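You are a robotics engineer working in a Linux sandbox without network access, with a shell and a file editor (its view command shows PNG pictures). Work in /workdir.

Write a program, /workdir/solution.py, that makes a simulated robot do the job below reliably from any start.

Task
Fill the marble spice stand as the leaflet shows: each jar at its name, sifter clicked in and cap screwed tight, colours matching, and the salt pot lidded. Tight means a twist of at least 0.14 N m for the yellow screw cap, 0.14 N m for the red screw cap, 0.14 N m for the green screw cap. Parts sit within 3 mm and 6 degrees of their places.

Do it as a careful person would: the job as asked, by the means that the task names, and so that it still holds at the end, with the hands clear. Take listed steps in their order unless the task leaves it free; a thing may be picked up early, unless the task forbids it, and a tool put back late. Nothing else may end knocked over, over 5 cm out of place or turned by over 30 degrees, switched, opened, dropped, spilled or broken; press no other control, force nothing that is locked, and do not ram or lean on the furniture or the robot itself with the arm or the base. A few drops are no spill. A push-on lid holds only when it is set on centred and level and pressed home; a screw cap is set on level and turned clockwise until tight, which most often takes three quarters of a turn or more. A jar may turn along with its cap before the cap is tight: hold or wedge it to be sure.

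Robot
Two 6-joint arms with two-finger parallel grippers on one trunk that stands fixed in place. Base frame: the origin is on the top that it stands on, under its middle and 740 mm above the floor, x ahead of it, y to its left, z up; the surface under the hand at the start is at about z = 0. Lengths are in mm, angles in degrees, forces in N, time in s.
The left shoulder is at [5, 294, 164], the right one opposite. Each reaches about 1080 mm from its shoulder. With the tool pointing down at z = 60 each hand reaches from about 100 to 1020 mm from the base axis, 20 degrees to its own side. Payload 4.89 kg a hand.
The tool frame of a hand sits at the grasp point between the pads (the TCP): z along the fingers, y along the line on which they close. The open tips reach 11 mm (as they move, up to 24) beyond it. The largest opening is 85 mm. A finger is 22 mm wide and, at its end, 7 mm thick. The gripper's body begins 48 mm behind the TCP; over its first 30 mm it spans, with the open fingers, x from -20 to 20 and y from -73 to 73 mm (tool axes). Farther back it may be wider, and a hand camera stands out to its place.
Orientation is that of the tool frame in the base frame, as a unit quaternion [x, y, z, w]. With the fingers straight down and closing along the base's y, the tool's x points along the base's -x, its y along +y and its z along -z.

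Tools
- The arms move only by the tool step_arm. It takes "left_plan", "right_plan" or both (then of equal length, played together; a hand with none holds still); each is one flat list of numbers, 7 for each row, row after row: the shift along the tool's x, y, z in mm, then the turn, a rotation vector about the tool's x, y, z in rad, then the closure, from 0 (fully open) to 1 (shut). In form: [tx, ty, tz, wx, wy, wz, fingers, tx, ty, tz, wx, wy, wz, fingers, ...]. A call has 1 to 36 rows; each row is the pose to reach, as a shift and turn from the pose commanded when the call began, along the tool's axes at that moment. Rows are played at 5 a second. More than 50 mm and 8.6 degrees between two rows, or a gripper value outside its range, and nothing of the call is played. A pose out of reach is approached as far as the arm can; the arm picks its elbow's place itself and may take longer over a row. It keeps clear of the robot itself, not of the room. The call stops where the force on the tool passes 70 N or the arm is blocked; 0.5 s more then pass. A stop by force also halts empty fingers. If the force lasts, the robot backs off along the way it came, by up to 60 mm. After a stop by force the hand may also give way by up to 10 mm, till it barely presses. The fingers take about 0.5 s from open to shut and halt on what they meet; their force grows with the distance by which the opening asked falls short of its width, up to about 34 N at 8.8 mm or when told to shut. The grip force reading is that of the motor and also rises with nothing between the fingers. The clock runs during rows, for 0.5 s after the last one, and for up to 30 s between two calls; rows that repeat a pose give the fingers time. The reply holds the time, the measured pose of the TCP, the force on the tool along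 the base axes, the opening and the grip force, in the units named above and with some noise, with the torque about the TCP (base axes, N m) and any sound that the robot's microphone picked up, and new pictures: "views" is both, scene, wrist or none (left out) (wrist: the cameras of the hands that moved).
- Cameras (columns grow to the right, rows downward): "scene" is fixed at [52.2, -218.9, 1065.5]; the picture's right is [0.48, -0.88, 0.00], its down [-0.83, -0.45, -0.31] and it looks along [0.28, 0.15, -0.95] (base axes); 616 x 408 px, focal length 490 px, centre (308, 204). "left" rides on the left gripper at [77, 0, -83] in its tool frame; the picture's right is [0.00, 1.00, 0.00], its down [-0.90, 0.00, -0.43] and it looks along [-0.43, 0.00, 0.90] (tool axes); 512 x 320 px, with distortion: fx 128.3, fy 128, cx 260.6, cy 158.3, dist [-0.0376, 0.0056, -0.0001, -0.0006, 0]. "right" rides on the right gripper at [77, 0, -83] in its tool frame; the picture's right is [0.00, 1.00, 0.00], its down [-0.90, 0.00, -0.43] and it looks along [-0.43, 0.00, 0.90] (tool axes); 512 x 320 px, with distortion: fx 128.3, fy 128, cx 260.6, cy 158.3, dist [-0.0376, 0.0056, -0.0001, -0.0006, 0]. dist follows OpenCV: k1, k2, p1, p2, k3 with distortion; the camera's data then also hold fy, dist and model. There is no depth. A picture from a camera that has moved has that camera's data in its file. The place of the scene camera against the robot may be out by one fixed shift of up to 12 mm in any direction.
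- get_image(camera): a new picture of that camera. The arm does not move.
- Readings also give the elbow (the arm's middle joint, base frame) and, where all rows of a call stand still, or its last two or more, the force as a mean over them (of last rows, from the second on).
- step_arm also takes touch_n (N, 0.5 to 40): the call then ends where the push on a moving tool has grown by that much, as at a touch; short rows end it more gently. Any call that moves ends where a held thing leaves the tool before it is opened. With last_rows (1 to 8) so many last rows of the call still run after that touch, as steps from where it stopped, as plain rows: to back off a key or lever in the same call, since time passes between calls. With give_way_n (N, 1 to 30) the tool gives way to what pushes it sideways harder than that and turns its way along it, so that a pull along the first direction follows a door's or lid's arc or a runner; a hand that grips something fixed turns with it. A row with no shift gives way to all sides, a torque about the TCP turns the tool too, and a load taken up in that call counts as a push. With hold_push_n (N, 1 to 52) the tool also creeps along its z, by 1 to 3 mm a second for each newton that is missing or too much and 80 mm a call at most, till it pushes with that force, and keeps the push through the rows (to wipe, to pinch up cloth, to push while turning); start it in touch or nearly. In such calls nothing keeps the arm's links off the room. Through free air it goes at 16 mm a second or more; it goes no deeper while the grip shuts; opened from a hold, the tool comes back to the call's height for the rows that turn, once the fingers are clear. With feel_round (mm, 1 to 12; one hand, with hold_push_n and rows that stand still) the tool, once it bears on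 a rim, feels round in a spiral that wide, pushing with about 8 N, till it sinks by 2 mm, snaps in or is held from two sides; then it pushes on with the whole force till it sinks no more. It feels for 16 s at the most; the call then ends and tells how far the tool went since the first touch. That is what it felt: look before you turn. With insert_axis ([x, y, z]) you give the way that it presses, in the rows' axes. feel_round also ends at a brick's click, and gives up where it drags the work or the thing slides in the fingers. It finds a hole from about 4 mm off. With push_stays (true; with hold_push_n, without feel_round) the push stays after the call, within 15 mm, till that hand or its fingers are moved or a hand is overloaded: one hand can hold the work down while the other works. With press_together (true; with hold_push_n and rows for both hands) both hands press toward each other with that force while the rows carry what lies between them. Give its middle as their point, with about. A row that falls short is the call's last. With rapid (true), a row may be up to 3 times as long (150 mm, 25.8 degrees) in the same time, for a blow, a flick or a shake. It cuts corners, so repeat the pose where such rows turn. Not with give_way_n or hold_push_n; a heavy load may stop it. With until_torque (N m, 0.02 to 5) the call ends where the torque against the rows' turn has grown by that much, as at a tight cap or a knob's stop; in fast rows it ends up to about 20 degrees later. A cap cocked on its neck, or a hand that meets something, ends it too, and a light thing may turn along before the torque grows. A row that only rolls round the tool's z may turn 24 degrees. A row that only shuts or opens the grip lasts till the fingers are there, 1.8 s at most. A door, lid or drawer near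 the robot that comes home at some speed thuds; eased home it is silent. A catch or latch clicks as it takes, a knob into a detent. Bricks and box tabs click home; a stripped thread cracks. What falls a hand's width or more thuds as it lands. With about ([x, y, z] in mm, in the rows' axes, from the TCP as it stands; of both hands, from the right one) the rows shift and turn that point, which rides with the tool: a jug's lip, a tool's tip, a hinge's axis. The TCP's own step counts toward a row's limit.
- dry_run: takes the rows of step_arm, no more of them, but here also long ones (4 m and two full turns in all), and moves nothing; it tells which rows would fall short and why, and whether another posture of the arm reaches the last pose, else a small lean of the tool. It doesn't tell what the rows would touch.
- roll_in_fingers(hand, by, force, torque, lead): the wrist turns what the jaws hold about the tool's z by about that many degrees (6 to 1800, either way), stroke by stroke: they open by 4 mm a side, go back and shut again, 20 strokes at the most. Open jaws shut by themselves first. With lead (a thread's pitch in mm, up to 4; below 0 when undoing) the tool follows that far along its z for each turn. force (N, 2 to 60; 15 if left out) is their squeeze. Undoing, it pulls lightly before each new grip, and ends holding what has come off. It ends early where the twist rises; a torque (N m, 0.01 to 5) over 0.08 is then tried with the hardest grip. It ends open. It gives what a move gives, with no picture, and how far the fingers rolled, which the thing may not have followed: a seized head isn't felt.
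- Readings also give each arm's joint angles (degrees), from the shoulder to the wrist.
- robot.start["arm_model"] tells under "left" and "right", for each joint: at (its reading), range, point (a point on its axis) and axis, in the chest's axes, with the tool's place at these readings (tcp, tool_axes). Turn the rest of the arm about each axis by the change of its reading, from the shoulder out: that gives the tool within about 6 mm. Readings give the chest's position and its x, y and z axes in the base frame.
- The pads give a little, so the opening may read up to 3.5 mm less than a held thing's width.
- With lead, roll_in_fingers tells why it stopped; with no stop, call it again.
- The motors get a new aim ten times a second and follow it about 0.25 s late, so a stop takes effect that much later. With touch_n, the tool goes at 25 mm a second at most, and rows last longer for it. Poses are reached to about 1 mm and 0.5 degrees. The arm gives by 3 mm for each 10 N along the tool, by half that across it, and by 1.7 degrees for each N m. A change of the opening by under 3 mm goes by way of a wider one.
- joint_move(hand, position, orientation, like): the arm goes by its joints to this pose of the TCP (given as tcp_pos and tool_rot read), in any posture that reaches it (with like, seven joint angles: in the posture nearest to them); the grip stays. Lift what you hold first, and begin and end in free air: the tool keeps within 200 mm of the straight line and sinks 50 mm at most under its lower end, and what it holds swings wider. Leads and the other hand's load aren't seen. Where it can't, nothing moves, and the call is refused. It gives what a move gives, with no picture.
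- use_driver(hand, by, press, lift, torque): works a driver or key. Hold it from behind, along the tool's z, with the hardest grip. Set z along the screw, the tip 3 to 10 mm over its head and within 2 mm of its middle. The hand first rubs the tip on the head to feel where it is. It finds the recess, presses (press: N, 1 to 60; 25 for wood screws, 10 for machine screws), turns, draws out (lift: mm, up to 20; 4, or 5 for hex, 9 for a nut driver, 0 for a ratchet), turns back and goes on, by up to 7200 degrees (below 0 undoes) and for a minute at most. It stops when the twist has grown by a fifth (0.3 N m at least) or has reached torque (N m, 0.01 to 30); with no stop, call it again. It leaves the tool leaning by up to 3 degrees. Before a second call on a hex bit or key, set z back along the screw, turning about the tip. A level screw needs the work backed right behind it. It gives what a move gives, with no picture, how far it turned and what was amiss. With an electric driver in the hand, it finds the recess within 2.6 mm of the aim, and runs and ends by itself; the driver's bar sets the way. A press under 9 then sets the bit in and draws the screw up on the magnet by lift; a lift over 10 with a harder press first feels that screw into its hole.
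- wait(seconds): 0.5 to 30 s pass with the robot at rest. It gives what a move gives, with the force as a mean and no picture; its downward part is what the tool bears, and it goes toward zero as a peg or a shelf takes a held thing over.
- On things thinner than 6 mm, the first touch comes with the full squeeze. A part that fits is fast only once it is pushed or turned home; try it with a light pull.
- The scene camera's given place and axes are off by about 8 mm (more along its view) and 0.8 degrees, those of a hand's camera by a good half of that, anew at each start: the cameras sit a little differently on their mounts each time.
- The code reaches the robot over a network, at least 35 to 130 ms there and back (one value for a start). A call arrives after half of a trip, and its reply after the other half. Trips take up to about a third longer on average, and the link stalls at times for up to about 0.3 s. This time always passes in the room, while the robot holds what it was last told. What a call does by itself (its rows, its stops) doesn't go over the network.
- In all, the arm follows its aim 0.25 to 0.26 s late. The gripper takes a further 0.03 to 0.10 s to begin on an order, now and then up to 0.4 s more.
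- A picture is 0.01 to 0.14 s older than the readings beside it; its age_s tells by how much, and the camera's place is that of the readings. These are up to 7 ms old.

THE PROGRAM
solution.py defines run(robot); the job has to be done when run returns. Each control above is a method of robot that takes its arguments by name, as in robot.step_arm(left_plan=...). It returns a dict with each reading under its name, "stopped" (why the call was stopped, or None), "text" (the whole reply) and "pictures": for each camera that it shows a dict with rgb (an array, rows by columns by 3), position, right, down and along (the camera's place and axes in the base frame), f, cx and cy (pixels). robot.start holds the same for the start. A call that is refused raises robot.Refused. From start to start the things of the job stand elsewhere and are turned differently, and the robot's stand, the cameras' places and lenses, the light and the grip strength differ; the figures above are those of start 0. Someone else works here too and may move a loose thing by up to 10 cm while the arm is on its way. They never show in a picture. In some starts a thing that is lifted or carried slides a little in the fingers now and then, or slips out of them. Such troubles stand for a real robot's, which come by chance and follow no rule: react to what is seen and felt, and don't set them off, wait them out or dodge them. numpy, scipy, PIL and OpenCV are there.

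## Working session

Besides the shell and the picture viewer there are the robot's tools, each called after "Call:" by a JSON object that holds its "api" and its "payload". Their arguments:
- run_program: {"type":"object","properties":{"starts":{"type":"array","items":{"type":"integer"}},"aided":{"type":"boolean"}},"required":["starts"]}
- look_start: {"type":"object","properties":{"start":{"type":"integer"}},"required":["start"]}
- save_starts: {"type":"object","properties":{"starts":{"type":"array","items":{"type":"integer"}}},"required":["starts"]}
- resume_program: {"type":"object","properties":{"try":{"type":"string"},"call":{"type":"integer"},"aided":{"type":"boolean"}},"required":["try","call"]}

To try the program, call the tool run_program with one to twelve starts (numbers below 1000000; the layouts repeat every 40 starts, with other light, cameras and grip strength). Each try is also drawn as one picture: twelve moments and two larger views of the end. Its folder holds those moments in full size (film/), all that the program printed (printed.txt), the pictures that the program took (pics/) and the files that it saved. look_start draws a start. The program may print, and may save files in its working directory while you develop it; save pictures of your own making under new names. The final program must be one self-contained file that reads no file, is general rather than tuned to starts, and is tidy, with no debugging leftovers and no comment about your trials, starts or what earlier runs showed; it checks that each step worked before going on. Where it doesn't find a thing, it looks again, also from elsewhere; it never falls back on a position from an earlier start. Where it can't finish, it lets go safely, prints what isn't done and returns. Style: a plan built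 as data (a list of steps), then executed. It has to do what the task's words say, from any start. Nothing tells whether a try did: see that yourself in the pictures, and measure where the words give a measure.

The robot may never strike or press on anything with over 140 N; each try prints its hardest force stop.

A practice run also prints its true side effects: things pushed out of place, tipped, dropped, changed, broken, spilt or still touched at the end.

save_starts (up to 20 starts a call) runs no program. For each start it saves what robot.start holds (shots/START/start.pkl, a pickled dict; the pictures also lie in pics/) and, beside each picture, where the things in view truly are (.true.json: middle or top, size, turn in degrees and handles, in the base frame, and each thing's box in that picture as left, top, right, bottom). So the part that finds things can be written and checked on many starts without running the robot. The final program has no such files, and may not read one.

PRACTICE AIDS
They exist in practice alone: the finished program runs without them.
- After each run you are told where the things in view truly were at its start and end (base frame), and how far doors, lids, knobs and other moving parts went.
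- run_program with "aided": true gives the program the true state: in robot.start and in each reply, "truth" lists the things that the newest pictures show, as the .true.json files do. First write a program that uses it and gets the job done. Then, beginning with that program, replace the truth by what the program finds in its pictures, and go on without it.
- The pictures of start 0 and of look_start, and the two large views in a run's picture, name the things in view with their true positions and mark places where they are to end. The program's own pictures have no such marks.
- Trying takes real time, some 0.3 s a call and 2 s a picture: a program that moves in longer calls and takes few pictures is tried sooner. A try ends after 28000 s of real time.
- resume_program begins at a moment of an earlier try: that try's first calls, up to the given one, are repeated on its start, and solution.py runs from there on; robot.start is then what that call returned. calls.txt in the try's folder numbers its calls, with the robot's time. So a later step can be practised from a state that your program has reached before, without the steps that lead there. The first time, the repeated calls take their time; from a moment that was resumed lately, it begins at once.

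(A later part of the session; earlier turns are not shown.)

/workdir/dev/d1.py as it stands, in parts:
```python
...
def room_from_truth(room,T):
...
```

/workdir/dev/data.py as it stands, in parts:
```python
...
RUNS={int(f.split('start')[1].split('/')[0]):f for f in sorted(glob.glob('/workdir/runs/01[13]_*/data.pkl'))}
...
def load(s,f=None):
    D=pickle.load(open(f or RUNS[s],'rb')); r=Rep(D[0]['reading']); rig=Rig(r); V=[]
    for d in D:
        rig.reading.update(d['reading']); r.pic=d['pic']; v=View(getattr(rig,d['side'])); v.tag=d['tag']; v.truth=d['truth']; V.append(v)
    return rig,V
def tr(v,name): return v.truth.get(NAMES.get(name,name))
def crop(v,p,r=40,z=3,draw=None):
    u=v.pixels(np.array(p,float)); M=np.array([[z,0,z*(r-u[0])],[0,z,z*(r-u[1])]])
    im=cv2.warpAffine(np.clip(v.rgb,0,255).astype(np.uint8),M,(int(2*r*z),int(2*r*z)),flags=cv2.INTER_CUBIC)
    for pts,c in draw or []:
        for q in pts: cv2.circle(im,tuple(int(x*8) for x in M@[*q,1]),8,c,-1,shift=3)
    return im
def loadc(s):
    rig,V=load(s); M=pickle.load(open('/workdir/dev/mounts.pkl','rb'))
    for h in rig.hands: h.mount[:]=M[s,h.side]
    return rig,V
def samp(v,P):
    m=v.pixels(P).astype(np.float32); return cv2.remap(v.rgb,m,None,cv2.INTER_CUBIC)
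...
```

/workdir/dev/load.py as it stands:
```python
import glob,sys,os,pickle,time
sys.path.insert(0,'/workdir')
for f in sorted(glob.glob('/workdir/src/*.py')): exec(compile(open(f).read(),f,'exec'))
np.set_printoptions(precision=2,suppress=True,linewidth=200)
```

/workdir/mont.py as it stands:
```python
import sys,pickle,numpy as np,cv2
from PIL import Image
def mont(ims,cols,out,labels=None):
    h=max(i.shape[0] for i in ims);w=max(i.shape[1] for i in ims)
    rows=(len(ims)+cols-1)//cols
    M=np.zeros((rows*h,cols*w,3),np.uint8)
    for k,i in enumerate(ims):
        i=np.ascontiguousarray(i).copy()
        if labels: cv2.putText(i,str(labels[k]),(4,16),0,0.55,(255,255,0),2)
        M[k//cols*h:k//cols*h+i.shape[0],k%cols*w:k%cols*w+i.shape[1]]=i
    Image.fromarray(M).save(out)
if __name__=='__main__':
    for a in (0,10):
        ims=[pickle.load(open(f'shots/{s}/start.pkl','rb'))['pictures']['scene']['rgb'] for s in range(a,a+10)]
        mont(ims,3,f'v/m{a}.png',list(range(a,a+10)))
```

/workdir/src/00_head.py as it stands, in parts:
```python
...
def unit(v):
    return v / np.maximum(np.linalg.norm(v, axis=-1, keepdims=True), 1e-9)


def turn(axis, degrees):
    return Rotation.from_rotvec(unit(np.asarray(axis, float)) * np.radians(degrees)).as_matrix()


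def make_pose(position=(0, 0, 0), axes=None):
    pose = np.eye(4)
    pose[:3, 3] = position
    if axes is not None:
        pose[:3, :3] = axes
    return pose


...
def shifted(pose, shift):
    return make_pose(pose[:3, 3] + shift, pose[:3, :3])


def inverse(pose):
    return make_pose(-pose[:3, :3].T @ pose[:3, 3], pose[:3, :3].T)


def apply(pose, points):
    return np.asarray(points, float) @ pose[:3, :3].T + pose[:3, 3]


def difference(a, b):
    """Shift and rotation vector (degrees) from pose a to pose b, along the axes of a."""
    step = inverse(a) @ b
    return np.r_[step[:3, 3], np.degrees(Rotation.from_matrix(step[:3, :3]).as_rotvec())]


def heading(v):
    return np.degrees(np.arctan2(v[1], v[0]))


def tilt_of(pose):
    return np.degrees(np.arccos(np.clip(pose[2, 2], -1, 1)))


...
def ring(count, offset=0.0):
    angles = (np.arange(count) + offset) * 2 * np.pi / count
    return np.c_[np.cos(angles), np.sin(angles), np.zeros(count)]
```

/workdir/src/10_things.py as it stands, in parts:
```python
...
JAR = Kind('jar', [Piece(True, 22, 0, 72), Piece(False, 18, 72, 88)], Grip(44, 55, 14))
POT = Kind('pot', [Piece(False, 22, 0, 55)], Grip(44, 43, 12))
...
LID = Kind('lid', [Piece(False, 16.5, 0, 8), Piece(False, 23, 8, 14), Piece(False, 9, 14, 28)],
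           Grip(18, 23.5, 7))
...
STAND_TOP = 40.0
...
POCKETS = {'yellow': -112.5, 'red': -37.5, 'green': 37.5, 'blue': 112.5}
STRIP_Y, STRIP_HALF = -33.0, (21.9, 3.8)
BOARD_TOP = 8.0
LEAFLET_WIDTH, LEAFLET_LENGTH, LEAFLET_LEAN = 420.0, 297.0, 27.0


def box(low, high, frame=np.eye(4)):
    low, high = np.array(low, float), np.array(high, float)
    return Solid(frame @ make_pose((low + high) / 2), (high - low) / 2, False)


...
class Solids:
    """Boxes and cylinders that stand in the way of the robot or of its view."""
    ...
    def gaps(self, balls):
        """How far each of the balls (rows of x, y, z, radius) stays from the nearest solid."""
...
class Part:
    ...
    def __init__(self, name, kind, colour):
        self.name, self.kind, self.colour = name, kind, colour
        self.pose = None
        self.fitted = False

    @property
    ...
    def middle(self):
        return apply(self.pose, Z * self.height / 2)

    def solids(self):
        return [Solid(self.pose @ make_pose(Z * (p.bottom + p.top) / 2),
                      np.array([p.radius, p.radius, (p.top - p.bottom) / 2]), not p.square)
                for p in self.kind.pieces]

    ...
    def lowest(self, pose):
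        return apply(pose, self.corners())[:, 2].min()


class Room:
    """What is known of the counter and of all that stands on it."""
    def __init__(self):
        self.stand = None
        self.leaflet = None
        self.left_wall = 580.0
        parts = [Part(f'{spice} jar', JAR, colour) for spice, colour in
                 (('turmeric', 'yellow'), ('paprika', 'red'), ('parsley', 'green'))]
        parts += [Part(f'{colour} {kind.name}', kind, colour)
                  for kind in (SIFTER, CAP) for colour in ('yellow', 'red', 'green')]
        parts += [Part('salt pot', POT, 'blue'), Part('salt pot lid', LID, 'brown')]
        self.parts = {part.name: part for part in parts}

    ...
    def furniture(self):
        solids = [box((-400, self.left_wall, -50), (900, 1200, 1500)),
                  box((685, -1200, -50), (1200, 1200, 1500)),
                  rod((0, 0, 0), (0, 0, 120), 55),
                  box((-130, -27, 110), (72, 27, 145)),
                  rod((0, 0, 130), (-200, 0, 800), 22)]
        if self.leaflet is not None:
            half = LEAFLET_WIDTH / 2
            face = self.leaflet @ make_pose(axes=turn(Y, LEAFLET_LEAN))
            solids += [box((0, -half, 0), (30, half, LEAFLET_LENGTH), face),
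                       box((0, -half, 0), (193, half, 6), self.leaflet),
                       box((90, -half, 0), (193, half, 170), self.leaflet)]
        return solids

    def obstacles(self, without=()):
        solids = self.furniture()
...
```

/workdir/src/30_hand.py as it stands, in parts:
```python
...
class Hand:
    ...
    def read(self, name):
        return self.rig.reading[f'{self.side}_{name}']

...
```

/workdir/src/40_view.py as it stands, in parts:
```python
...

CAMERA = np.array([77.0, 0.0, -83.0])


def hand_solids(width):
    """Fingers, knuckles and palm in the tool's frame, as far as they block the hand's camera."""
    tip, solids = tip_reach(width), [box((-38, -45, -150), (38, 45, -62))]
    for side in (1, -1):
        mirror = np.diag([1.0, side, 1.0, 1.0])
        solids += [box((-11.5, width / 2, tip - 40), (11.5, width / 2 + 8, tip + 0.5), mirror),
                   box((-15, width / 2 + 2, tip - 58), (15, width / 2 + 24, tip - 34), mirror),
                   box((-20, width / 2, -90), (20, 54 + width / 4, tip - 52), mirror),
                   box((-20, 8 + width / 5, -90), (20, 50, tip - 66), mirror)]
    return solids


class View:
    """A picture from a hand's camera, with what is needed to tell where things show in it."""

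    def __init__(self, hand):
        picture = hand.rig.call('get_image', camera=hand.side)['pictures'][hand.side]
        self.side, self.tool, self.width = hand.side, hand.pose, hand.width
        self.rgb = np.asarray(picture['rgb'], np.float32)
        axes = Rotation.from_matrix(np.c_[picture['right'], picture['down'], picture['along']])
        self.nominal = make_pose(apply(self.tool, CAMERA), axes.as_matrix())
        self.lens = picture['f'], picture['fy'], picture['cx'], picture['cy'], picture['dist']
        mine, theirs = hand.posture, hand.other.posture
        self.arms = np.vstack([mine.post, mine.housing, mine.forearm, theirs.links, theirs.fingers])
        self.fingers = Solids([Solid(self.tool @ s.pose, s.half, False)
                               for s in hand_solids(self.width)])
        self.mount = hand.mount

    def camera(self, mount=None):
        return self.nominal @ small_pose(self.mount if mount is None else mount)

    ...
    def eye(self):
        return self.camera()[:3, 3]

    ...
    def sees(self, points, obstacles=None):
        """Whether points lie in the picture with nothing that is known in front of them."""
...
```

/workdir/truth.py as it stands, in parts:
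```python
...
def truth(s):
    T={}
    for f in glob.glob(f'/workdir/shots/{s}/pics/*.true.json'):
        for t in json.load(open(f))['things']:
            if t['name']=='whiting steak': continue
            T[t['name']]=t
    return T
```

View /workdir/v/a.png

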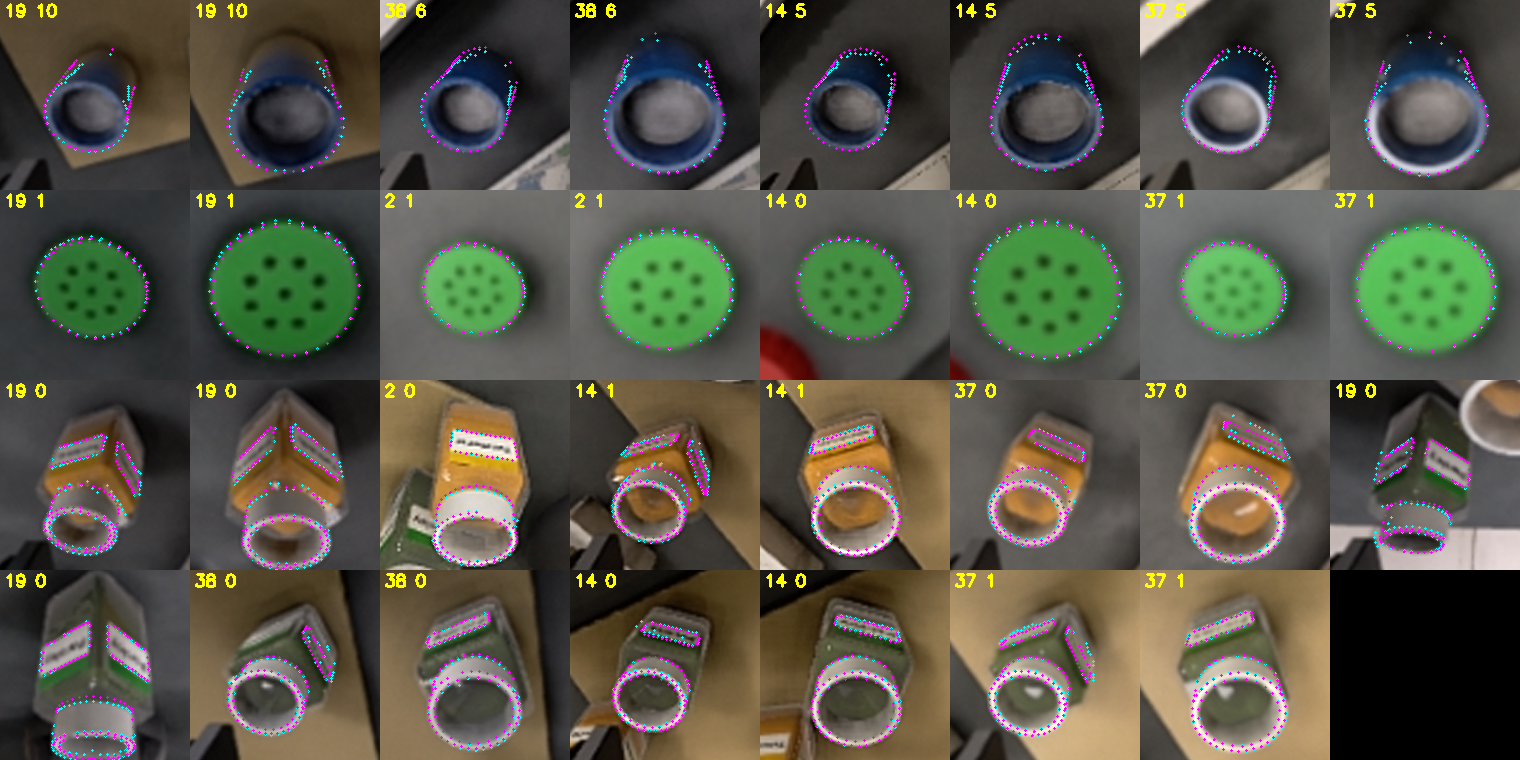

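```bash
cd /workdir && cat > /tmp/a.py <<'E'
exec(open('dev/data.py').read())
from collections import defaultdict
A=defaultdict(list)
g=np.stack(np.meshgrid(np.arange(60,440,20.),np.arange(-480,500,20.),[0.]),-1).reshape(-1,3)
for s in RUNS:
    rig,V=loadc(s); G={}
    for h in('left','right'):
        c=np.vstack([samp(v,g[v.sees(g)][None])[0] for v in V if v.side==h and v.tag=='survey']); c=c[(c.max(1)-c.min(1))<.3*c.max(1)]; c=c[c.mean(1)<np.percentile(c.mean(1),70)]
        G[h]=np.median(c/c.mean(1,keepdims=True),0)
    print(s,G)
    for v in V:
        room_from_truth(rig.room,v.truth); k=g[v.sees(g)]; ref=np.median(samp(v,k[None])[0].mean(1))
        def add(key,P,ob):
            P=P[v.sees(P,ob)]
            if len(P) and np.linalg.norm(P[0]-v.eye)<480:
                c=np.median(samp(v,P[None])[0],0)/G[v.side]; hsv=cv2.cvtColor(c[None,None].astype(np.float32),cv2.COLOR_RGB2HSV)[0,0]
                A[key].append([(hsv[0]+60)%360-60,hsv[1],c.max()/ref,c.min()/ref,c.max(),c.max()-c.min()])
        for n,p in rig.room.parts.items():
            t=tr(v,n)
            if not t or t['tilt']>1: continue
            ob=rig.room.obstacles([p]); e=apply(inverse(p.pose),v.eye); o=unit(e*[1,1,0])
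            if p.kind is JAR:
                for out in ring(4):
                    if unit(e-Z*45)@out>.35:
                        w=np.cross(Z,out)*np.linspace(-10,10,5)[:,None]
                        for key,z in((n+' band',59),('label',45),(n+' low',20),(n+' high',68)): add(key,apply(p.pose,out*22+w+Z*z),ob)
                add('rim',apply(p.pose,ring(12)*17+Z*88),ob); add('neck',apply(p.pose,(o*18+Z*81)[None]),ob)
            elif p.kind is POT: add('pot side',apply(p.pose,(o*22+Z*38)[None]),ob); add('pot rim',apply(p.pose,ring(12)*20+Z*55),ob)
            else: add(p.colour+' top',apply(p.pose,ring(12)*14+Z*(p.height if p.kind is not LID else 14)),ob)
        ob=rig.room.obstacles(['stand'])
        for c,x in POCKETS.items(): add(c+' strip',apply(rig.room.stand,np.c_[np.linspace(-15,15,5)+x,np.full(5,-33),np.full(5,40)]),ob)
        add('marble',apply(rig.room.stand,np.c_[np.linspace(-140,140,15),np.full(15,33),np.full(15,40)]),ob)
        add('pocket',apply(rig.room.stand,np.c_[list(POCKETS.values()),np.zeros(4),np.full(4,40)]),ob)
        t=v.truth.get('beige jar board')
        if t:
            for q in ring(4): add('board',(np.array(t['centre'])+Z*4+q*60)[None],rig.room.obstacles())
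        for q in k[::60]: add('counter',q[None],rig.room.obstacles())
        add('leaflet',apply(rig.room.leaflet@make_pose(axes=turn(Y,27)),np.c_[np.full(9,-1),np.linspace(-190,190,9),np.full(9,8)]),None)
        add('wood',np.array([[300,-800,0.]]),None)
for k in sorted(A):
    a=np.percentile(A[k],[2,15,50,85,98],axis=0).T; print(f'{k:20s}{len(A[k]):5d} hue',a[0].round(),'sat',a[1],'max/ref',a[2].round(1),'min/ref',a[3].round(1),'chr',a[5].round())
E
python3 /tmp/a.py
```

```text
19 {'left': array([1.  , 0.99, 1.01], dtype=float32), 'right': array([0.96, 1.  , 1.04], dtype=float32)}
2 {'left': array([1.02, 1.01, 0.97], dtype=float32), 'right': array([1.02, 1.  , 0.98], dtype=float32)}
38 {'left': array([1.02, 0.99, 0.99], dtype=float32), 'right': array([1.05, 1.  , 0.94], dtype=float32)}
6 {'left': array([1.02, 1.03, 0.95], dtype=float32), 'right': array([0.98, 1.03, 1.  ], dtype=float32)}
14 {'left': array([1.06, 1.01, 0.93], dtype=float32), 'right': array([1.03, 1.01, 0.97], dtype=float32)}
21 {'left': array([1.08, 1.04, 0.88], dtype=float32), 'right': array([1.09, 1.03, 0.87], dtype=float32)}
26 {'left': array([1.06, 1.01, 0.93], dtype=float32), 'right': array([1.02, 1.01, 0.96], dtype=float32)}
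35 {'left': array([1.  , 1.02, 0.98], dtype=float32), 'right': array([1.02, 1.01, 0.97], dtype=float32)}
37 {'left': array([1.05, 1.01, 0.94], dtype=float32), 'right': array([1.  , 1.01, 0.99], dtype=float32)}
39 {'left': array([1.06, 0.99, 0.95], dtype=float32), 'right': array([1.03, 0.99, 0.98], dtype=float32)}
43 {'left': array([1.09, 1.01, 0.9 ], dtype=float32), 'right': array([1.08, 1.01, 0.92], dtype=float32)}
50 {'left': array([0.99, 1.01, 1.  ], dtype=float32), 'right': array([1.01, 1.01, 0.99], dtype=float32)}
55 {'left': array([1.09, 1.  , 0.92], dtype=float32), 'right': array([1.07, 1.  , 0.93], dtype=float32)}
67 {'left': array([1.03, 1.03, 0.94], dtype=float32), 'right': array([1.01, 1.01, 0.98], dtype=float32)}
blue strip            348 hue [214. 215. 217. 219. 222.] sat [0.31 0.45 0.54 0.62 0.68] max/ref [1.1 1.3 1.6 2.  2.2] min/ref [0.4 0.5 0.7 1.  1.2] chr [ 35.  52.  73.  97. 112.]
board                 811 hue [35. 37. 38. 39. 41.] sat [0.31 0.35 0.39 0.45 0.57] max/ref [0.9 1.2 1.6 1.9 2.2] min/ref [0.4 0.7 1.  1.2 1.5] chr [27. 39. 48. 57. 67.]
brown top             294 hue [13. 25. 28. 29. 30.] sat [0.11 0.33 0.49 0.54 0.57] max/ref [1.4 1.5 1.8 2.1 2.4] min/ref [0.6 0.8 0.9 1.3 2.1] chr [22. 59. 71. 83. 94.]
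counter              3360 hue [-34.  35. 183. 236. 283.] sat [0.   0.01 0.03 0.13 0.45] max/ref [0.3 0.7 1.  1.4 1.9] min/ref [0.2 0.7 0.9 1.2 1.6] chr [ 0.  1.  2.  6. 54.]
green strip           370 hue [107. 115. 119. 122. 125.] sat [0.28 0.39 0.48 0.54 0.58] max/ref [1.1 1.3 1.6 1.8 2. ] min/ref [0.5 0.6 0.8 1.  1.3] chr [34. 48. 62. 78. 90.]
green top             686 hue [118. 120. 121. 124. 141.] sat [0.2  0.4  0.51 0.56 0.61] max/ref [1.4 1.6 1.9 2.1 2.4] min/ref [0.6 0.7 0.9 1.2 1.8] chr [ 42.  65.  80.  94. 111.]
label                 510 hue [ 6. 24. 33. 39. 52.] sat [0.02 0.06 0.11 0.19 0.35] max/ref [0.8 1.1 1.5 1.9 2.4] min/ref [0.5 0.9 1.4 1.7 2.2] chr [ 3.  7. 12. 19. 27.]
leaflet               398 hue [ 9. 28. 35. 40. 62.] sat [0.01 0.04 0.07 0.11 0.17] max/ref [1.2 1.4 1.8 2.  2.4] min/ref [1.  1.3 1.6 1.9 2.3] chr [ 2.  5. 11. 16. 23.]
marble                487 hue [-51. -15.  21. 244. 285.] sat [0.01 0.02 0.04 0.07 0.09] max/ref [1.7 2.  2.4 2.7 3. ] min/ref [1.6 1.9 2.3 2.6 2.9] chr [ 2.  4.  7. 12. 18.]
neck                  450 hue [-11.  21.  32.  39.  71.] sat [0.01 0.04 0.09 0.15 0.28] max/ref [1.2 1.5 1.9 2.3 2.9] min/ref [1.  1.3 1.7 2.1 2.8] chr [ 2.  7. 12. 18. 38.]
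paprika jar band      135 hue [ 2.  3.  6.  8. 11.] sat [0.47 0.66 0.87 0.97 1.02] max/ref [0.8 1.  1.3 1.7 2.2] min/ref [-0.   0.   0.2  0.5  0.9] chr [ 41.  58.  77. 103. 124.]
paprika jar high      133 hue [ 7.  9. 11. 14. 16.] sat [0.22 0.5  0.6  0.68 0.75] max/ref [1.  1.2 1.5 1.8 2.1] min/ref [0.3 0.4 0.6 0.8 1.4] chr [29. 45. 63. 78. 94.]
paprika jar low       144 hue [-4.  7. 10. 13. 17.] sat [0.13 0.19 0.38 0.72 0.86] max/ref [0.6 0.9 1.2 1.4 1.8] min/ref [0.1 0.3 0.7 1.1 1.5] chr [10. 19. 32. 53. 69.]
parsley jar band      149 hue [ 90.  99. 110. 116. 120.] sat [0.26 0.49 0.67 0.82 0.92] max/ref [0.5 0.7 0.9 1.2 1.4] min/ref [0.  0.1 0.3 0.5 0.9] chr [19. 32. 46. 65. 77.]
parsley jar high      145 hue [ 54.  67.  75.  81. 110.] sat [0.14 0.21 0.29 0.38 0.48] max/ref [0.6 0.8 0.9 1.1 1.4] min/ref [0.3 0.5 0.7 0.8 1.1] chr [10. 15. 21. 27. 34.]
parsley jar low       159 hue [23. 38. 50. 67. 78.] sat [0.04 0.07 0.12 0.32 0.53] max/ref [0.4 0.7 0.9 1.3 1.6] min/ref [0.2 0.4 0.8 1.2 1.4] chr [ 3.  6.  9. 15. 29.]
pocket                460 hue [-13.  17.  26.  31.  37.] sat [0.04 0.06 0.11 0.17 0.45] max/ref [0.3 0.7 1.  1.2 1.5] min/ref [0.2 0.6 0.9 1.2 1.4] chr [ 4.  6.  9. 11. 14.]
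pot rim               231 hue [216. 217. 220. 223. 229.] sat [0.13 0.24 0.35 0.42 0.5 ] max/ref [0.9 1.2 1.5 1.8 2.6] min/ref [0.6 0.7 0.9 1.3 2. ] chr [13. 29. 40. 52. 67.]
pot side              236 hue [ 26. 213. 216. 222. 264.] sat [0.05 0.23 0.65 0.84 0.9 ] max/ref [0.4 0.7 0.9 1.2 1.5] min/ref [0.1 0.1 0.3 0.7 1.1] chr [ 3. 13. 46. 72. 86.]
red strip             352 hue [-2.  1.  2.  4.  5.] sat [0.41 0.56 0.67 0.74 0.78] max/ref [1.4 1.7 1.9 2.2 2.4] min/ref [0.3 0.5 0.7 0.9 1.2] chr [ 61.  84. 103. 125. 141.]
red top               568 hue [-8. -0.  2.  3.  5.] sat [0.26 0.52 0.68 0.76 0.8 ] max/ref [1.8 2.  2.3 2.6 2.8] min/ref [0.4 0.5 0.8 1.1 1.7] chr [ 60. 104. 132. 154. 172.]
rim                   455 hue [-36.  10.  31. 203. 284.] sat [0.01 0.02 0.04 0.09 0.14] max/ref [1.5 1.9 2.3 2.7 3.2] min/ref [1.5 1.8 2.2 2.6 3.1] chr [ 1.  3.  7. 14. 22.]
turmeric jar band     214 hue [36. 39. 41. 44. 46.] sat [0.5  0.68 0.86 0.96 0.99] max/ref [0.9 1.3 1.7 2.  2.3] min/ref [0.  0.1 0.2 0.5 0.8] chr [ 49.  74. 107. 148. 178.]
turmeric jar high     201 hue [31. 33. 35. 37. 38.] sat [0.41 0.63 0.7  0.78 0.85] max/ref [1.3 1.7 1.9 2.3 2.6] min/ref [0.3 0.4 0.6 0.8 1.1] chr [ 62.  81. 106. 130. 147.]
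turmeric jar low      249 hue [21. 26. 31. 34. 36.] sat [0.17 0.26 0.5  0.79 0.91] max/ref [0.9 1.1 1.3 1.6 1.9] min/ref [0.1 0.3 0.6 1.1 1.3] chr [ 15.  26.  53.  81. 111.]
wood                   20 hue [30. 31. 32. 34. 36.] sat [0.36 0.42 0.44 0.45 0.48] max/ref [1.9 2.  2.1 2.4 2.6] min/ref [1.  1.1 1.2 1.4 1.5] chr [ 74.  74.  77.  93. 103.]
yellow strip          299 hue [39. 43. 45. 47. 49.] sat [0.4  0.58 0.72 0.83 0.9 ] max/ref [1.7 2.1 2.4 2.7 3. ] min/ref [0.3 0.4 0.7 1.  1.5] chr [ 72. 112. 144. 170. 194.]
yellow top            541 hue [44. 46. 49. 54. 60.] sat [0.26 0.55 0.76 0.87 0.95] max/ref [2.  2.3 2.7 3.  3.2] min/ref [0.1 0.3 0.7 1.2 1.8] chr [ 61. 127. 168. 198. 225.]
```

```bash
cd /workdir && python3 - <<'E'
p='src/40_view.py'; s=open(p).read()
s=s.replace('''CAMERA = np.array([77.0, 0.0, -83.0])
''','''CAMERA = np.array([77.0, 0.0, -83.0])
CAMERA_AXIS = np.array([-0.43, 0.0, 0.903])

# For each paint: the hues at which it sets in, is full, begins to fade and is gone, and the
# saturations at which it sets in and is full.
PAINTS = {'yellow': ((39, 44, 62, 72), (0.12, 0.3)), 'ochre': ((24, 30, 47, 54), (0.45, 0.62)),
          'red': ((-24, -12, 14, 20), (0.12, 0.35)), 'green': ((55, 70, 150, 170), (0.08, 0.25)),
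          'blue': ((195, 208, 232, 250), (0.1, 0.3)), 'brown': ((10, 18, 31, 36), (0.08, 0.25))}


def ramp(values, low, high):
    return np.clip((values - low) / (high - low), 0, 1)


def grid(xs, ys, z):
    return np.stack(np.meshgrid(xs, ys, [z], indexing='ij'), axis=-1)[:, :, 0].astype(float)


def pick_up(image, pixels):
    """The values of an image at an array of pixels with two leading axes."""
    return cv2.remap(image, pixels.astype(np.float32), None, cv2.INTER_LINEAR)
''')
s=s.replace('''        self.mount = hand.mount
''','''        self.mount, self.layers = hand.mount, {}
''')
s=s.rstrip()+'''

    @cached_property
    def unblocked(self):
        """An image that is 1 where the robot does not block the view."""
        rows, columns = self.rgb.shape[:2]
        fx, fy, cx, cy, distortion = self.lens
        pixels = grid(np.arange(3.5, columns, 8), np.arange(3.5, rows, 8), 0)
        rays = cv2.undistortPoints(pixels[..., :2].reshape(-1, 1, 2),
                                   np.array([[fx, 0, cx], [0, fy, cy], [0, 0, 1]]), distortion)
        rays = unit(np.c_[rays[:, 0], np.ones(len(rays))])
        seen = self.sees(apply(self.camera(), rays * 900)).reshape(pixels.shape[:2]).T
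        return ramp(cv2.resize(seen.astype(np.float32), (columns, rows)), 0.5, 1)

    @cached_property
    def hsv(self):
        """Hue, saturation and value, scaled so that the counter is a grey of value 1."""
        counter = grid(range(60, 441, 20), range(-480, 481, 20), 0).reshape(-1, 3)
        counter = counter[self.sees(counter)]
        colours = pick_up(self.rgb, self.pixels(counter)[None])[0] if len(counter) else []
        greys = [c + 1 for c in colours if np.ptp(c) < 0.28 * c.max()] or [np.full(3, 80.0)]
        cast = np.median([c / c.mean() for c in greys], axis=0)
        grey = cast * np.median(np.mean(greys, axis=1))
        hue, saturation, value = cv2.split(cv2.cvtColor((self.rgb / grey).astype(np.float32),
                                                        cv2.COLOR_RGB2HSV))
        return (hue + 60) % 360 - 60, saturation, value

    def layer(self, paint):
        """An image of how much each pixel looks like this paint, from 0 to 1."""
        if paint not in self.layers:
            hue, saturation, value = self.hsv
            if paint == 'white':
                layer = ramp(value * (1 - saturation), 1.0, 1.7) * ramp(saturation, 0.35, 0.2)
            else:
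                hues, saturations = PAINTS[paint]
                layer = (ramp(hue, *hues[:2]) * ramp(hue, hues[3], hues[2])
                         * ramp(saturation, *saturations) * ramp(saturation * value, 0.08, 0.22))
            self.layers[paint] = layer.astype(np.float32)
        return self.layers[paint]


'''
open(p,'w').write(s)
p='src/10_things.py'; s=open(p).read()
s=s.replace('''        self.pose = None
        self.fitted = False
''','''        self.paint = 'ochre' if kind is JAR and colour == 'yellow' else colour
        self.pose = None
        self.fitted = False
''')
s=s.replace('''        self.leaflet = None
''','''        self.leaflet = None
        self.dish = None
''')
s=s.replace('''        return solids

    def obstacles''','''        if self.dish is not None:
            solids.append(box(-DISH_HALF * [1, 1, 0], DISH_HALF * [1, 1, 2], self.dish))
        return solids

    def obstacles''')
s=s.replace('''BOARD_TOP = 8.0
''','''BOARD_TOP = 8.0
DISH_HALF = np.array([65.0, 102.0, 16.0])
''')
open(p,'w').write(s)
E
cat > src/50_search.py <<'E'
# ----------------------------------------------------------------------- rough poses from colours

# A patch is a set of surface points with their normals and the gain for each paint seen on them.
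# A sketch is a list of patches, and the corners of a body with the gains for paints just around it.
Patch = namedtuple('Patch', 'points normals gains')
Sketch = namedtuple('Sketch', 'patches corners around')


def patch(faces, **gains):
    """A patch from pairs of points and their normals."""
    faces = [np.broadcast_arrays(np.reshape(points, (-1, 3)), normals) for points, normals in faces]
    return Patch(*map(np.vstack, zip(*faces)), gains)


def jar_sketch(part):
    def faces(heights):
        return [(grid([22], (-11, 0, 11), z) @ turn(Z, angle).T, turn(Z, angle) @ X)
                for z in heights for angle in (0, 90, 180, 270)]

    white, coloured = {'white': 0.3, part.paint: -0.2}, {part.paint: 0.3, 'white': -0.15}
    neck = [(ring(8) * 18 + Z * 80, ring(8)), (ring(10) * 17 + Z * 88, Z)]
    return Sketch([patch(neck, **white), patch(faces((40, 51)), **white),
                   patch(faces((59,)), **coloured),
                   patch(faces((12, 29, 67)) + [(ring(4) * 14, -Z)], **coloured)],
                  part.corners()[::2], {part.paint: -0.4, 'white': -0.15})


def part_sketch(part):
    if part.kind is JAR:
        return jar_sketch(part)
    piece = max(part.kind.pieces, key=lambda p: p.radius)
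    rim = ring(12) * (piece.radius - 2.5)
    ends = rim if part.kind is POT else np.vstack([rim, ring(6) * piece.radius * 0.65])
    faces = [(ends + Z * piece.top, Z), (ends + Z * piece.bottom, -Z)]
    faces += [(ring(10) * p.radius + Z * z, ring(10))
              for p in part.kind.pieces for z in np.arange(p.bottom + 5, p.top - 3, 11)]
    return Sketch([patch(faces, **{part.paint: 1})], part.corners(), {part.paint: -1})


def stand_sketch():
    frame = [(grid(np.linspace(-145, 145, 9), [32], STAND_TOP), Z),
             (grid(np.linspace(-148, 148, 5), (-30, -10, 12), STAND_TOP), Z)]
    strips = [patch([(grid((x - 14, x, x + 14), [STRIP_Y], STAND_TOP), Z)], **{colour: 0.1})
              for colour, x in POCKETS.items()]
    pockets = patch([(grid(list(POCKETS.values()), (-8, 8), STAND_TOP), Z)], white=-0.2)
    corners = np.array(list(itertools.product((-160, 160), (-45, 45), (0, STAND_TOP))), float)
    return Sketch([patch(frame, white=0.8), pockets] + strips, corners, {'white': -0.5})


def leaflet_sketch():
    lean, half = turn(Y, LEAFLET_LEAN), LEAFLET_WIDTH / 2
    across = np.linspace(-1, 1, 11) * (half - 12)

    def face(ys, heights):
        return [(grid([0], ys, z) @ lean.T, lean @ -X) for z in heights]

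    return Sketch([patch(face(across, [9]), white=0.5),
                   patch(face((half - 8, 8 - half), (20, 50, 80)), white=0.5),
                   patch([(grid([-12], across, 0), Z)], white=-0.5),
                   patch(face((half + 14, -half - 14), (10, 30, 50)), white=-0.5)], None, {})


def dish_sketch():
    outline = ring(28) / np.abs(ring(28)).max(axis=1, keepdims=True)
    return Sketch([patch([(outline * (DISH_HALF - 10) + Z * 15, Z)], blue=1),
                   patch([(outline * (DISH_HALF + 10) + Z * 15, Z)], blue=-1)], None, {})


def likeness(views, sketch, poses):
    """How well each of the poses makes the sketch agree with the views; 1 is a full match."""
    axes, origins = poses[:, :3, :3].transpose(0, 2, 1), poses[:, None, :3, 3]
    sums = np.zeros((2, len(sketch.patches) + 1, len(poses)))

    def add(index, view, pixels, weights, gains):
        weights = weights * pick_up(view.unblocked, pixels)
        values = sum(gain * pick_up(view.layer(paint), pixels) for paint, gain in gains.items())
        sums[:, index] += (weights * values).mean(axis=1), weights.mean(axis=1)

    for view in views:
        nearness = (300 / np.linalg.norm(view.eye - origins, axis=2)) ** 2
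        for index, (points, normals, gains) in enumerate(sketch.patches):
            points = points @ axes + origins
            facing = (unit(view.eye - points) * (normals @ axes)).sum(axis=2)
            add(index, view, view.pixels(points), ramp(facing, 0.1, 0.6) * nearness, gains)
        if sketch.around:
            corners, out = view.pixels(sketch.corners @ axes + origins), ring(14)[:, :2]
            outline = np.take_along_axis(corners, (corners @ out.T).argmax(axis=1)[..., None], 1)
            outline = outline + 2.0 * out
            between = [outline + share * (np.roll(outline, 1, axis=1) - outline)
                       for share in (0, 1 / 3, 2 / 3)]
            add(-1, view, np.hstack(between), nearness, sketch.around)
    return (sums[0] / (sums[1] + 0.02)).sum(axis=0)


def evolve(views, sketch, poses, spread, pivot=np.zeros(3), rounds=7):
    """Breed the best of the poses by ever smaller random changes; gives the pose and its score."""
    random = np.random.default_rng(0)
    poses = np.array(poses)
    scores = likeness(views, sketch, poses)
    for size in np.geomspace(1, 0.2, rounds):
        best = np.argsort(-scores)[:10]
        changes = random.normal(size=(120, 6)) * spread * size
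        steps = np.tile(np.eye(4), (len(changes), 1, 1))
        steps[:, :3, :3] = Rotation.from_rotvec(np.radians(changes[:, 3:])).as_matrix()
        steps[:, :3, 3] = changes[:, :3] + pivot - steps[:, :3, :3] @ pivot
        young = np.repeat(poses[best], len(changes) // len(best), axis=0) @ steps[:120]
        poses = np.concatenate([poses[best], young])
        scores = np.r_[scores[best], likeness(views, sketch, young)]
    return poses[scores.argmax()], scores.max()


def mosaic(views, points, image_of):
    """The mean over the views of an image's values at a grid of points."""
    total, weight = 0, 0.05
    for view in views:
        pixels = view.pixels(points)
        share = pick_up(view.unblocked, pixels) * (300 / np.linalg.norm(points - view.eye, axis=2)) ** 2
        total, weight = total + share * pick_up(image_of(view), pixels), weight + share
    return total / weight


def spots(views, paint, heights, count):
    """Places on the counter where a spot of this paint stands out, the strongest first."""
    found = []
    for z in heights:
        points = grid(range(-60, 680, 6), range(-660, 700, 6), z)
        colour = mosaic(views, points, lambda view: view.layer(paint))
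        contrast = cv2.GaussianBlur(colour, (0, 0), 1.8) - cv2.GaussianBlur(colour, (0, 0), 6)
        peaks = (contrast == cv2.dilate(contrast, np.ones((7, 7)))) & (contrast > 0.06)
        found += zip(contrast[peaks], points[peaks])
    chosen = []
    for _, point in sorted(found, key=lambda spot: -spot[0]):
        if all(np.linalg.norm((point - other)[:2]) > 25 for other in chosen):
            chosen.append(point)
    return chosen[:count]


def resting_poses(part, spot):
    """Poses in which the part might stand, lean or lie near spot."""
    attitudes = [turn(Z, yaw) for yaw in (range(0, 90, 15) if part.kind is JAR else [0])]
    attitudes += [turn(Z, yaw) @ turn(Y, tilt) for tilt, step in ((20, 45), (90, 15), (60, 45))
                  for yaw in range(0, 360, step)]
    poses = []
    for axes in attitudes:
        pose = make_pose(spot * [1, 1, 0] - axes[:, 2] * part.height / 2, axes)
        pose = shifted(pose, Z * (BOARD_TOP / 2 - part.lowest(pose)))
        poses += [shifted(pose, shift) for shift in [0 * X, *ring(6) * part.height / 7]]
    return poses


def search_part(views, room, part, spot):
    """The pose near spot that shows the part best, and its score."""
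    furniture = Solids(room.furniture())
    views = [view for view in views if view.sees(spot[None], furniture)[0]]
    views = sorted(views, key=lambda view: np.linalg.norm(view.eye - spot))[:4]
    if len(views) < 2:
        return None, 0
    return evolve(views, part_sketch(part), resting_poses(part, spot), (5, 5, 5, 10, 10, 10),
                  Z * part.height / 2)


def search_stand(views):
    random = np.random.default_rng(0)
    sketch = stand_sketch()
    poses = np.array([make_pose((x, y, 0), turn(Z, yaw)) for x, y, yaw in
                      random.uniform((130, -280, 0), (480, 300, 180), (3000, 3))])
    found = []
    for pose in poses[np.argsort(-likeness(views, sketch, poses))[:4]]:
        for yaw in (0, 180):
            starts = [pose @ make_pose(X * x, turn(Z, yaw)) for x in range(-90, 91, 15)]
            found.append(evolve(views, sketch, starts, (14, 10, 0, 0, 0, 6)))
    return max(found, key=lambda match: match[1])


def search_level(views, sketch, xs, ys):
    """The best pose for a thing that stands about square to the robot."""
    poses = [make_pose(point) for point in grid(xs, ys, 0).reshape(-1, 3)]
    return evolve(views, sketch, poses, (8, 8, 0, 0, 0, 3))


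def search_left_wall(views):
    """Where the pale wall begins at the counter's left end."""
    ys = np.arange(540, 900, 5)
    white = np.median(mosaic(views, grid(range(150, 550, 20), ys, 0), lambda v: v.hsv[2]), axis=0)
    return ys[gaussian_filter1d(np.log(white + 0.1), 2, order=1).argmax()]


E
cat > /tmp/a.py <<'E'
exec(open('dev/data.py').read())
for s in RUNS:
    rig,V=load(s); W=[v for v in V if v.tag=='survey']; T=Room(); room_from_truth(T,W[-1].truth); t0=time.time()
    S,sc=search_stand(W); t1=time.time()
    L,lc=search_level(W,leaflet_sketch(),range(420,600,12),range(-220,260,15))
    w=search_left_wall(W); D,dc=search_level(W,dish_sketch(),range(500,700,12),range(300,760,12))
    print(s,'stand',difference(T.stand,S)[[0,1,5]],round(sc,2),'leaf',difference(T.leaflet,L)[[0,1,5]],round(lc,2),'wall',w,'dish',D[:2,3],round(heading(D[:,0])),round(dc,2),W[-1].truth.get('whiting steak',{}).get('centre'),round(t1-t0,1),round(time.time()-t1,1))
E
python3 /tmp/a.py
```

```text
19 stand [0.26 1.18 0.15] 1.02 leaf [ 0.53  2.38 -0.23] 0.88 wall 740 dish [574.51 571.2 ] 2 0.64 [542.0, 509.0, 17.0] 4.4 0.4
2 stand [ 0.6   2.61 -0.06] 1.01 leaf [ 6.15  2.91 -0.96] 0.55 wall 785 dish [614.8  617.72] 3 0.51 [592.0, 559.0, 17.0] 6.1 0.8
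38 stand [ 1.78 -1.5   0.36] 0.88 leaf [ 4.81  0.25 -1.25] 0.66 wall 640 dish [567.47 461.29] -1 0.65 [542.0, 474.0, 17.0] 4.3 0.4
6 stand [-0.07  0.47  0.26] 1.04 leaf [ 2.37 -1.22  0.6 ] 0.68 wall 685 dish [618.43 515.5 ] 0 0.58 [592.0, 459.0, 17.0] 5.1 0.7
14 stand [ 0.05 -3.65  0.43] 0.99 leaf [-2.84  3.79  0.65] 0.89 wall 690 dish [610.26 518.53] 2 0.62 [592.0, 459.0, 17.0] 5.4 0.5
21 stand [-0.48  2.71 -0.87] 0.88 leaf [ 2.06  5.01 -0.84] 0.69 wall 595 dish [610.   424.01] 0 0.36 [591.0, 483.0, 17.0] 4.3 0.5
26 stand [7.32 4.59 0.96] 0.73 leaf [3.35 2.95 0.41] 0.86 wall 635 dish [608.81 466.73] 0 0.54 [592.0, 473.0, 17.0] 3.6 0.4
35 stand [ 3.72 -3.69 -0.36] 1.03 leaf [2.03 9.29 0.16] 0.82 wall 600 dish [614.87 429.46] 1 0.57 [591.0, 483.0, 17.0] 4.7 0.5
37 stand [ 3.42 -3.09 -0.05] 1.09 leaf [-0.37  2.13 -1.13] 0.6 wall 705 dish [616.18 525.87] 0 0.46 [592.0, 459.0, 17.0] 5.5 0.7
39 stand [-1.62  1.15  0.35] 1.1 leaf [ 3.76 -2.07  1.39] 0.89 wall 690 dish [564.9  523.37] 0 0.62 [542.0, 523.0, 17.0] 5.5 0.8
43 stand [-5.83 -4.94 -0.63] 1.14 leaf [ 1.27 -1.32  0.2 ] 0.89 wall 585 dish [612.13 416.65] -2 0.59 [591.0, 483.0, 17.0] 5.0 0.5
50 stand [ 5.35 -3.01  0.21] 1.02 leaf [-0.97  4.15 -1.69] 0.61 wall 750 dish [615.91 575.91] 0 0.45 [592.0, 509.0, 17.0] 3.9 0.4
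55 stand [-2.32 -2.05  0.43] 1.13 leaf [-1.04 -2.44 -0.04] 0.89 wall 695 dish [563.19 518.47] 0 0.6 [542.0, 523.0, 17.0] 4.5 0.4
67 stand [ 5.59 -2.57 -0.29] 0.8 leaf [ 2.66  2.04 -0.65] 0.46 wall 640 dish [608.03 470.86] 0 0.37 [592.0, 473.0, 17.0] 4.1 0.5
```

```bash
cd /workdir && sed -i 's/changes = random.normal(size=(120, 6))/changes = random.normal(size=(120, 6))/; s/@ steps\[:120\]/@ steps/' src/50_search.py && cat > /tmp/a.py <<'E'
exec(open('dev/data.py').read())
SS=[int(a) for a in sys.argv[1:]]
for s in SS:
    rig,V=loadc(s); W=[v for v in V if v.tag=='survey']; T=Room(); room_from_truth(T,{**V[-1].truth,**W[-1].truth}); t0=time.time()
    room=rig.room; room.stand=T.stand; room.leaflet=T.leaflet; room.left_wall=search_left_wall(W); room.dish=search_level(W,dish_sketch(),range(500,700,12),range(300,760,12))[0]
    ob=room.obstacles(); o=[]
    for n,p in room.parts.items():
        C=[]
        for sp in spots(W,p.paint,(25,55) if p.height>40 else (15,),8):
            if ob.gaps(np.r_[sp,0][None])[0]<3: continue
            P,sc=search_part(W,room,p,sp)
            if P is not None: C.append((sc,P))
        t=T.parts[n]; e=[np.linalg.norm(apply(P,Z*p.height/2)-t.middle) for sc,P in C]
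        good=[c for c,d in zip(C,e) if d<20]; bad=[c[0] for c,d in zip(C,e) if d>=20]
        if good:
            sc,P=max(good,key=lambda c:c[0]); o.append(f'{n[:3]}{p.kind.name[0]} {sc:.2f}/{max(bad+[0]):.2f} d{np.linalg.norm(apply(P,Z*p.height/2)-t.middle):.0f} t{tilt_of(P):.0f}/{tilt_of(t.pose):.0f}')
        else: o.append(f'{n} MISSING {max(bad+[0]):.2f}')
    print(s,' | '.join(o),round(time.time()-t0),flush=True)
E
export OMP_NUM_THREADS=1 OPENBLAS_NUM_THREADS=1; python3 /tmp/a.py 19 2 38 6 14 21 26 > /tmp/o1 & python3 /tmp/a.py 35 37 39 43 50 55 67 >/tmp/o2; wait; cat /tmp/o1 /tmp/o2
```

```text
19 turj 0.80/0.48 d2 t3/0 | papj 1.03/0.61 d4 t4/0 | parj 0.81/0.39 d0 t3/0 | yels 0.90/0.63 d2 t5/0 | reds 0.93/0.62 d1 t17/0 | gres 0.90/0.62 d1 t14/0 | yelc 0.95/0.76 d7 t26/0 | redc 0.93/0.74 d2 t28/0 | grec 0.96/0.81 d3 t12/0 | salt pot MISSING 0.40 | sall 0.95/0.75 d1 t7/0 10
2 turj 0.94/0.29 d5 t4/0 | papj 1.06/0.57 d7 t9/12 | parj 0.63/0.42 d4 t7/0 | yels 0.80/0.60 d4 t23/0 | reds 0.87/0.69 d2 t26/0 | gres 0.94/0.74 d2 t6/0 | yelc 0.93/0.87 d6 t26/13 | redc 0.92/0.84 d4 t10/0 | grec 0.97/0.74 d6 t19/0 | salp 0.81/0.28 d6 t11/0 | sall 0.96/0.48 d3 t14/0 10
38 turj 0.81/0.39 d2 t4/0 | papj 0.95/0.41 d9 t88/74 | parj 0.90/0.42 d1 t2/0 | yels 0.85/0.68 d2 t12/0 | reds 0.87/0.58 d2 t14/0 | gres 0.92/0.65 d2 t18/0 | yelc 0.92/0.82 d8 t30/0 | redc 0.94/0.81 d3 t17/0 | grec 0.96/0.79 d3 t23/0 | salp 0.86/0.00 d2 t4/0 | sall 0.93/0.65 d1 t15/0 9
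6 turj 0.89/0.33 d3 t87/90 | papj 0.81/0.36 d2 t0/0 | parj 0.75/0.38 d1 t1/0 | yels 0.80/0.55 d2 t17/0 | reds 0.95/0.62 d1 t19/29 | gres 0.97/0.62 d1 t24/35 | yelc 0.94/0.84 d6 t19/0 | redc 0.91/0.77 d4 t9/0 | grec 0.97/0.74 d3 t19/0 | salp 0.82/0.37 d5 t6/18 | sall 0.97/0.59 d2 t10/0 9
14 turj 0.47/0.32 d18 t16/0 | papj 0.51/0.54 d13 t7/90 | parj 0.65/0.43 d5 t8/0 | yels 0.72/0.60 d7 t20/0 | reds 0.84/0.58 d1 t13/0 | gres 0.89/0.70 d2 t13/0 | yelc 0.90/0.85 d9 t25/0 | redc 0.91/0.82 d6 t28/0 | grec 0.94/0.82 d4 t17/0 | salp 0.87/0.37 d1 t6/0 | sall 0.94/0.46 d4 t11/0 10
21 turj 0.85/0.34 d2 t1/0 | papj 0.77/0.40 d1 t3/0 | parj 0.93/0.38 d3 t84/90 | yels 0.74/0.63 d12 t39/0 | reds 0.85/0.60 d2 t20/0 | gres 0.81/0.66 d1 t1/24 | yelc 0.81/0.90 d16 t66/0 | redc 0.85/0.80 d5 t26/0 | grec 0.94/0.82 d6 t41/0 | salp 0.91/0.00 d3 t4/17 | sall 0.93/0.39 d2 t13/0 8
26 turj 0.57/0.41 d6 t7/0 | papj 0.49/0.38 d15 t10/90 | parj 0.56/0.42 d10 t0/0 | yels 0.77/0.66 d2 t9/0 | reds 0.84/0.53 d2 t20/0 | gres 0.91/0.58 d1 t6/0 | yelc 0.80/0.90 d3 t40/17 | redc 0.95/0.81 d4 t23/0 | grec 0.96/0.81 d3 t29/0 | salp 0.76/0.41 d8 t14/0 | sall 0.94/0.60 d2 t14/0 8
35 turmeric jar MISSING 0.49 | papj 0.91/0.41 d2 t1/0 | parj 0.85/0.37 d5 t4/0 | yels 0.84/0.73 d2 t27/0 | reds 0.91/0.51 d2 t17/0 | gres 0.92/0.67 d1 t19/0 | yelc 0.93/0.77 d9 t18/0 | redc 0.94/0.79 d3 t30/0 | grec 0.96/0.76 d5 t31/0 | salp 0.69/0.35 d8 t15/0 | sall 0.96/0.41 d2 t10/0 8
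37 turj 0.84/0.30 d2 t2/0 | papj 0.87/0.43 d15 t87/90 | parj 0.86/0.40 d1 t3/0 | yels 0.71/0.67 d8 t26/0 | reds 0.89/0.51 d1 t19/0 | gres 0.90/0.60 d2 t18/0 | yelc 0.92/0.90 d2 t29/14 | redc 0.92/0.79 d3 t25/0 | grec 0.97/0.77 d3 t23/0 | salp 0.68/0.30 d4 t8/0 | sall 0.96/0.52 d3 t17/0 9
39 turj 0.67/0.43 d3 t4/0 | papj 1.04/0.44 d3 t3/0 | parj 0.83/0.44 d5 t90/90 | yels 0.87/0.69 d1 t21/0 | reds 0.89/0.79 d2 t17/0 | gres 0.95/0.66 d3 t6/0 | yelc 0.94/0.78 d9 t25/0 | redc 0.94/0.80 d4 t30/0 | grec 0.96/0.74 d4 t20/0 | salp 0.81/0.00 d6 t14/0 | sall 0.92/0.63 d3 t21/0 12
43 turj 0.82/0.33 d6 t10/0 | papj 0.68/0.41 d11 t17/0 | parj 0.67/0.37 d1 t1/0 | yels 0.77/0.61 d4 t14/0 | reds 0.93/0.66 d1 t9/0 | gres 0.92/0.66 d2 t31/0 | yelc 0.90/0.88 d3 t32/0 | redc 0.93/0.69 d4 t17/0 | grec 0.96/0.76 d4 t16/0 | salp 0.89/0.32 d2 t9/0 | sall 0.93/0.52 d2 t17/0 8
50 turj 0.79/0.29 d4 t6/0 | papj 0.92/0.57 d2 t4/0 | parj 0.79/0.37 d4 t4/0 | yels 0.81/0.53 d2 t11/0 | reds 0.89/0.80 d2 t12/21 | gres 0.94/0.71 d2 t3/0 | yelc 0.95/0.88 d5 t27/0 | redc 0.95/0.83 d3 t26/0 | grec 0.96/0.75 d1 t13/0 | salp 0.70/0.27 d8 t17/0 | sall 0.95/0.51 d3 t2/0 10
55 turj 0.78/0.31 d2 t3/0 | papj 0.70/0.39 d4 t2/0 | parj 0.61/0.44 d5 t4/0 | yels 0.86/0.52 d2 t14/0 | reds 0.91/0.58 d2 t11/25 | gres 0.90/0.60 d1 t12/0 | yelc 0.87/0.83 d8 t35/15 | redc 0.94/0.79 d3 t18/0 | grec 0.97/0.84 d3 t19/0 | salp 0.78/0.34 d5 t9/0 | sall 0.95/0.78 d1 t18/0 8
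67 turmeric jar MISSING 0.35 | papj 0.83/0.43 d2 t3/0 | parj 0.57/0.41 d4 t4/0 | yels 0.79/0.60 d1 t12/0 | reds 0.86/0.57 d2 t19/0 | gres 0.89/0.64 d3 t14/0 | yelc 0.96/0.89 d3 t24/0 | redc 0.93/0.84 d3 t19/0 | grec 0.96/0.82 d5 t26/0 | salp 0.58/0.26 d5 t8/0 | sall 0.88/0.53 d9 t86/0 9
```

```bash
cd /workdir && cat > /tmp/a.py <<'E'
exec(open('dev/data.py').read())
ims=[];lab=[]
for s,n in ((35,'turmeric jar'),(67,'turmeric jar'),(19,'salt pot'),(14,'paprika jar'),(26,'paprika jar'),(14,'turmeric jar')):
    rig,V=loadc(s); W=[v for v in V if v.tag=='survey']; T=Room(); room_from_truth(T,{**V[-1].truth,**W[-1].truth}); p=T.parts[n]
    print(s,n,p.middle,[x for x in spots(W,p.paint,(25,55),8)])
    U=sorted([v for v in W if v.sees(p.middle[None],Solids(T.furniture()))[0]],key=lambda v:np.linalg.norm(v.eye-p.middle))[:4]
    row=[]
    for v in U+[U[0]]*(4-len(U)):
        row.append(crop(v,p.middle,32,3)); r=v.rgb; v.hsv; v.rgb=np.stack([v.layer(p.paint),v.layer('white'),1-v.unblocked],-1)*255; row.append(crop(v,p.middle,32,3)); v.rgb=r
    ims+=row; lab+=[f'{s} {len(U)}']*8
mont(ims,8,'v/a.png',lab)
E
python3 /tmp/a.py
```

```text
35 turmeric jar [161. 217.  22.] [array([180., 222.,  25.]), array([  78., -294.,   25.]), array([ 354., -420.,   25.]), array([ -60., -360.,   55.]), array([360., -84.,  25.]), array([ -60., -222.,   25.]), array([ 438., -330.,   25.]), array([ -60., -270.,   25.])]
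67 turmeric jar [304. 233.  52.] [array([342., 318.,  25.]), array([342., 252.,  25.]), array([ -60., -300.,   55.]), array([ 270., -252.,   25.]), array([ -60., -222.,   25.]), array([570.,  30.,  55.]), array([ 564., -138.,   55.]), array([252., 318.,  25.])]
19 salt pot [334. 324.  36.] [array([510., 528.,  25.]), array([558., 474.,  25.]), array([510., 636.,  25.]), array([510., 588.,  25.]), array([510., 480.,  25.]), array([486., 516.,  55.]), array([600., 474.,  25.]), array([486., 558.,  55.])]
14 paprika jar [514. 331.  22.] [array([ 342., -204.,   25.]), array([ 198., -420.,   25.]), array([492., 342.,  25.]), array([558., -90.,  55.]), array([  54., -660.,   55.]), array([306.,  48.,  55.]), array([ 252., -660.,   55.]), array([ 156., -660.,   55.])]
26 paprika jar [501. 384.  22.] [array([ 330., -258.,   25.]), array([ 192., -354.,   25.]), array([474., 384.,  25.]), array([384.,  12.,  25.]), array([ 558., -174.,   55.]), array([594., 468.,  25.]), array([594., 534.,  25.]), array([648., 534.,  25.])]
14 turmeric jar [303. 251.  52.] [array([ 420., -378.,   25.]), array([ 234., -318.,   25.]), array([306., 258.,  55.]), array([ -60., -324.,   55.]), array([ 576., -258.,   25.]), array([576.,  96.,  55.]), array([ -60., -264.,   25.]), array([ -60., -114.,   25.])]
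```

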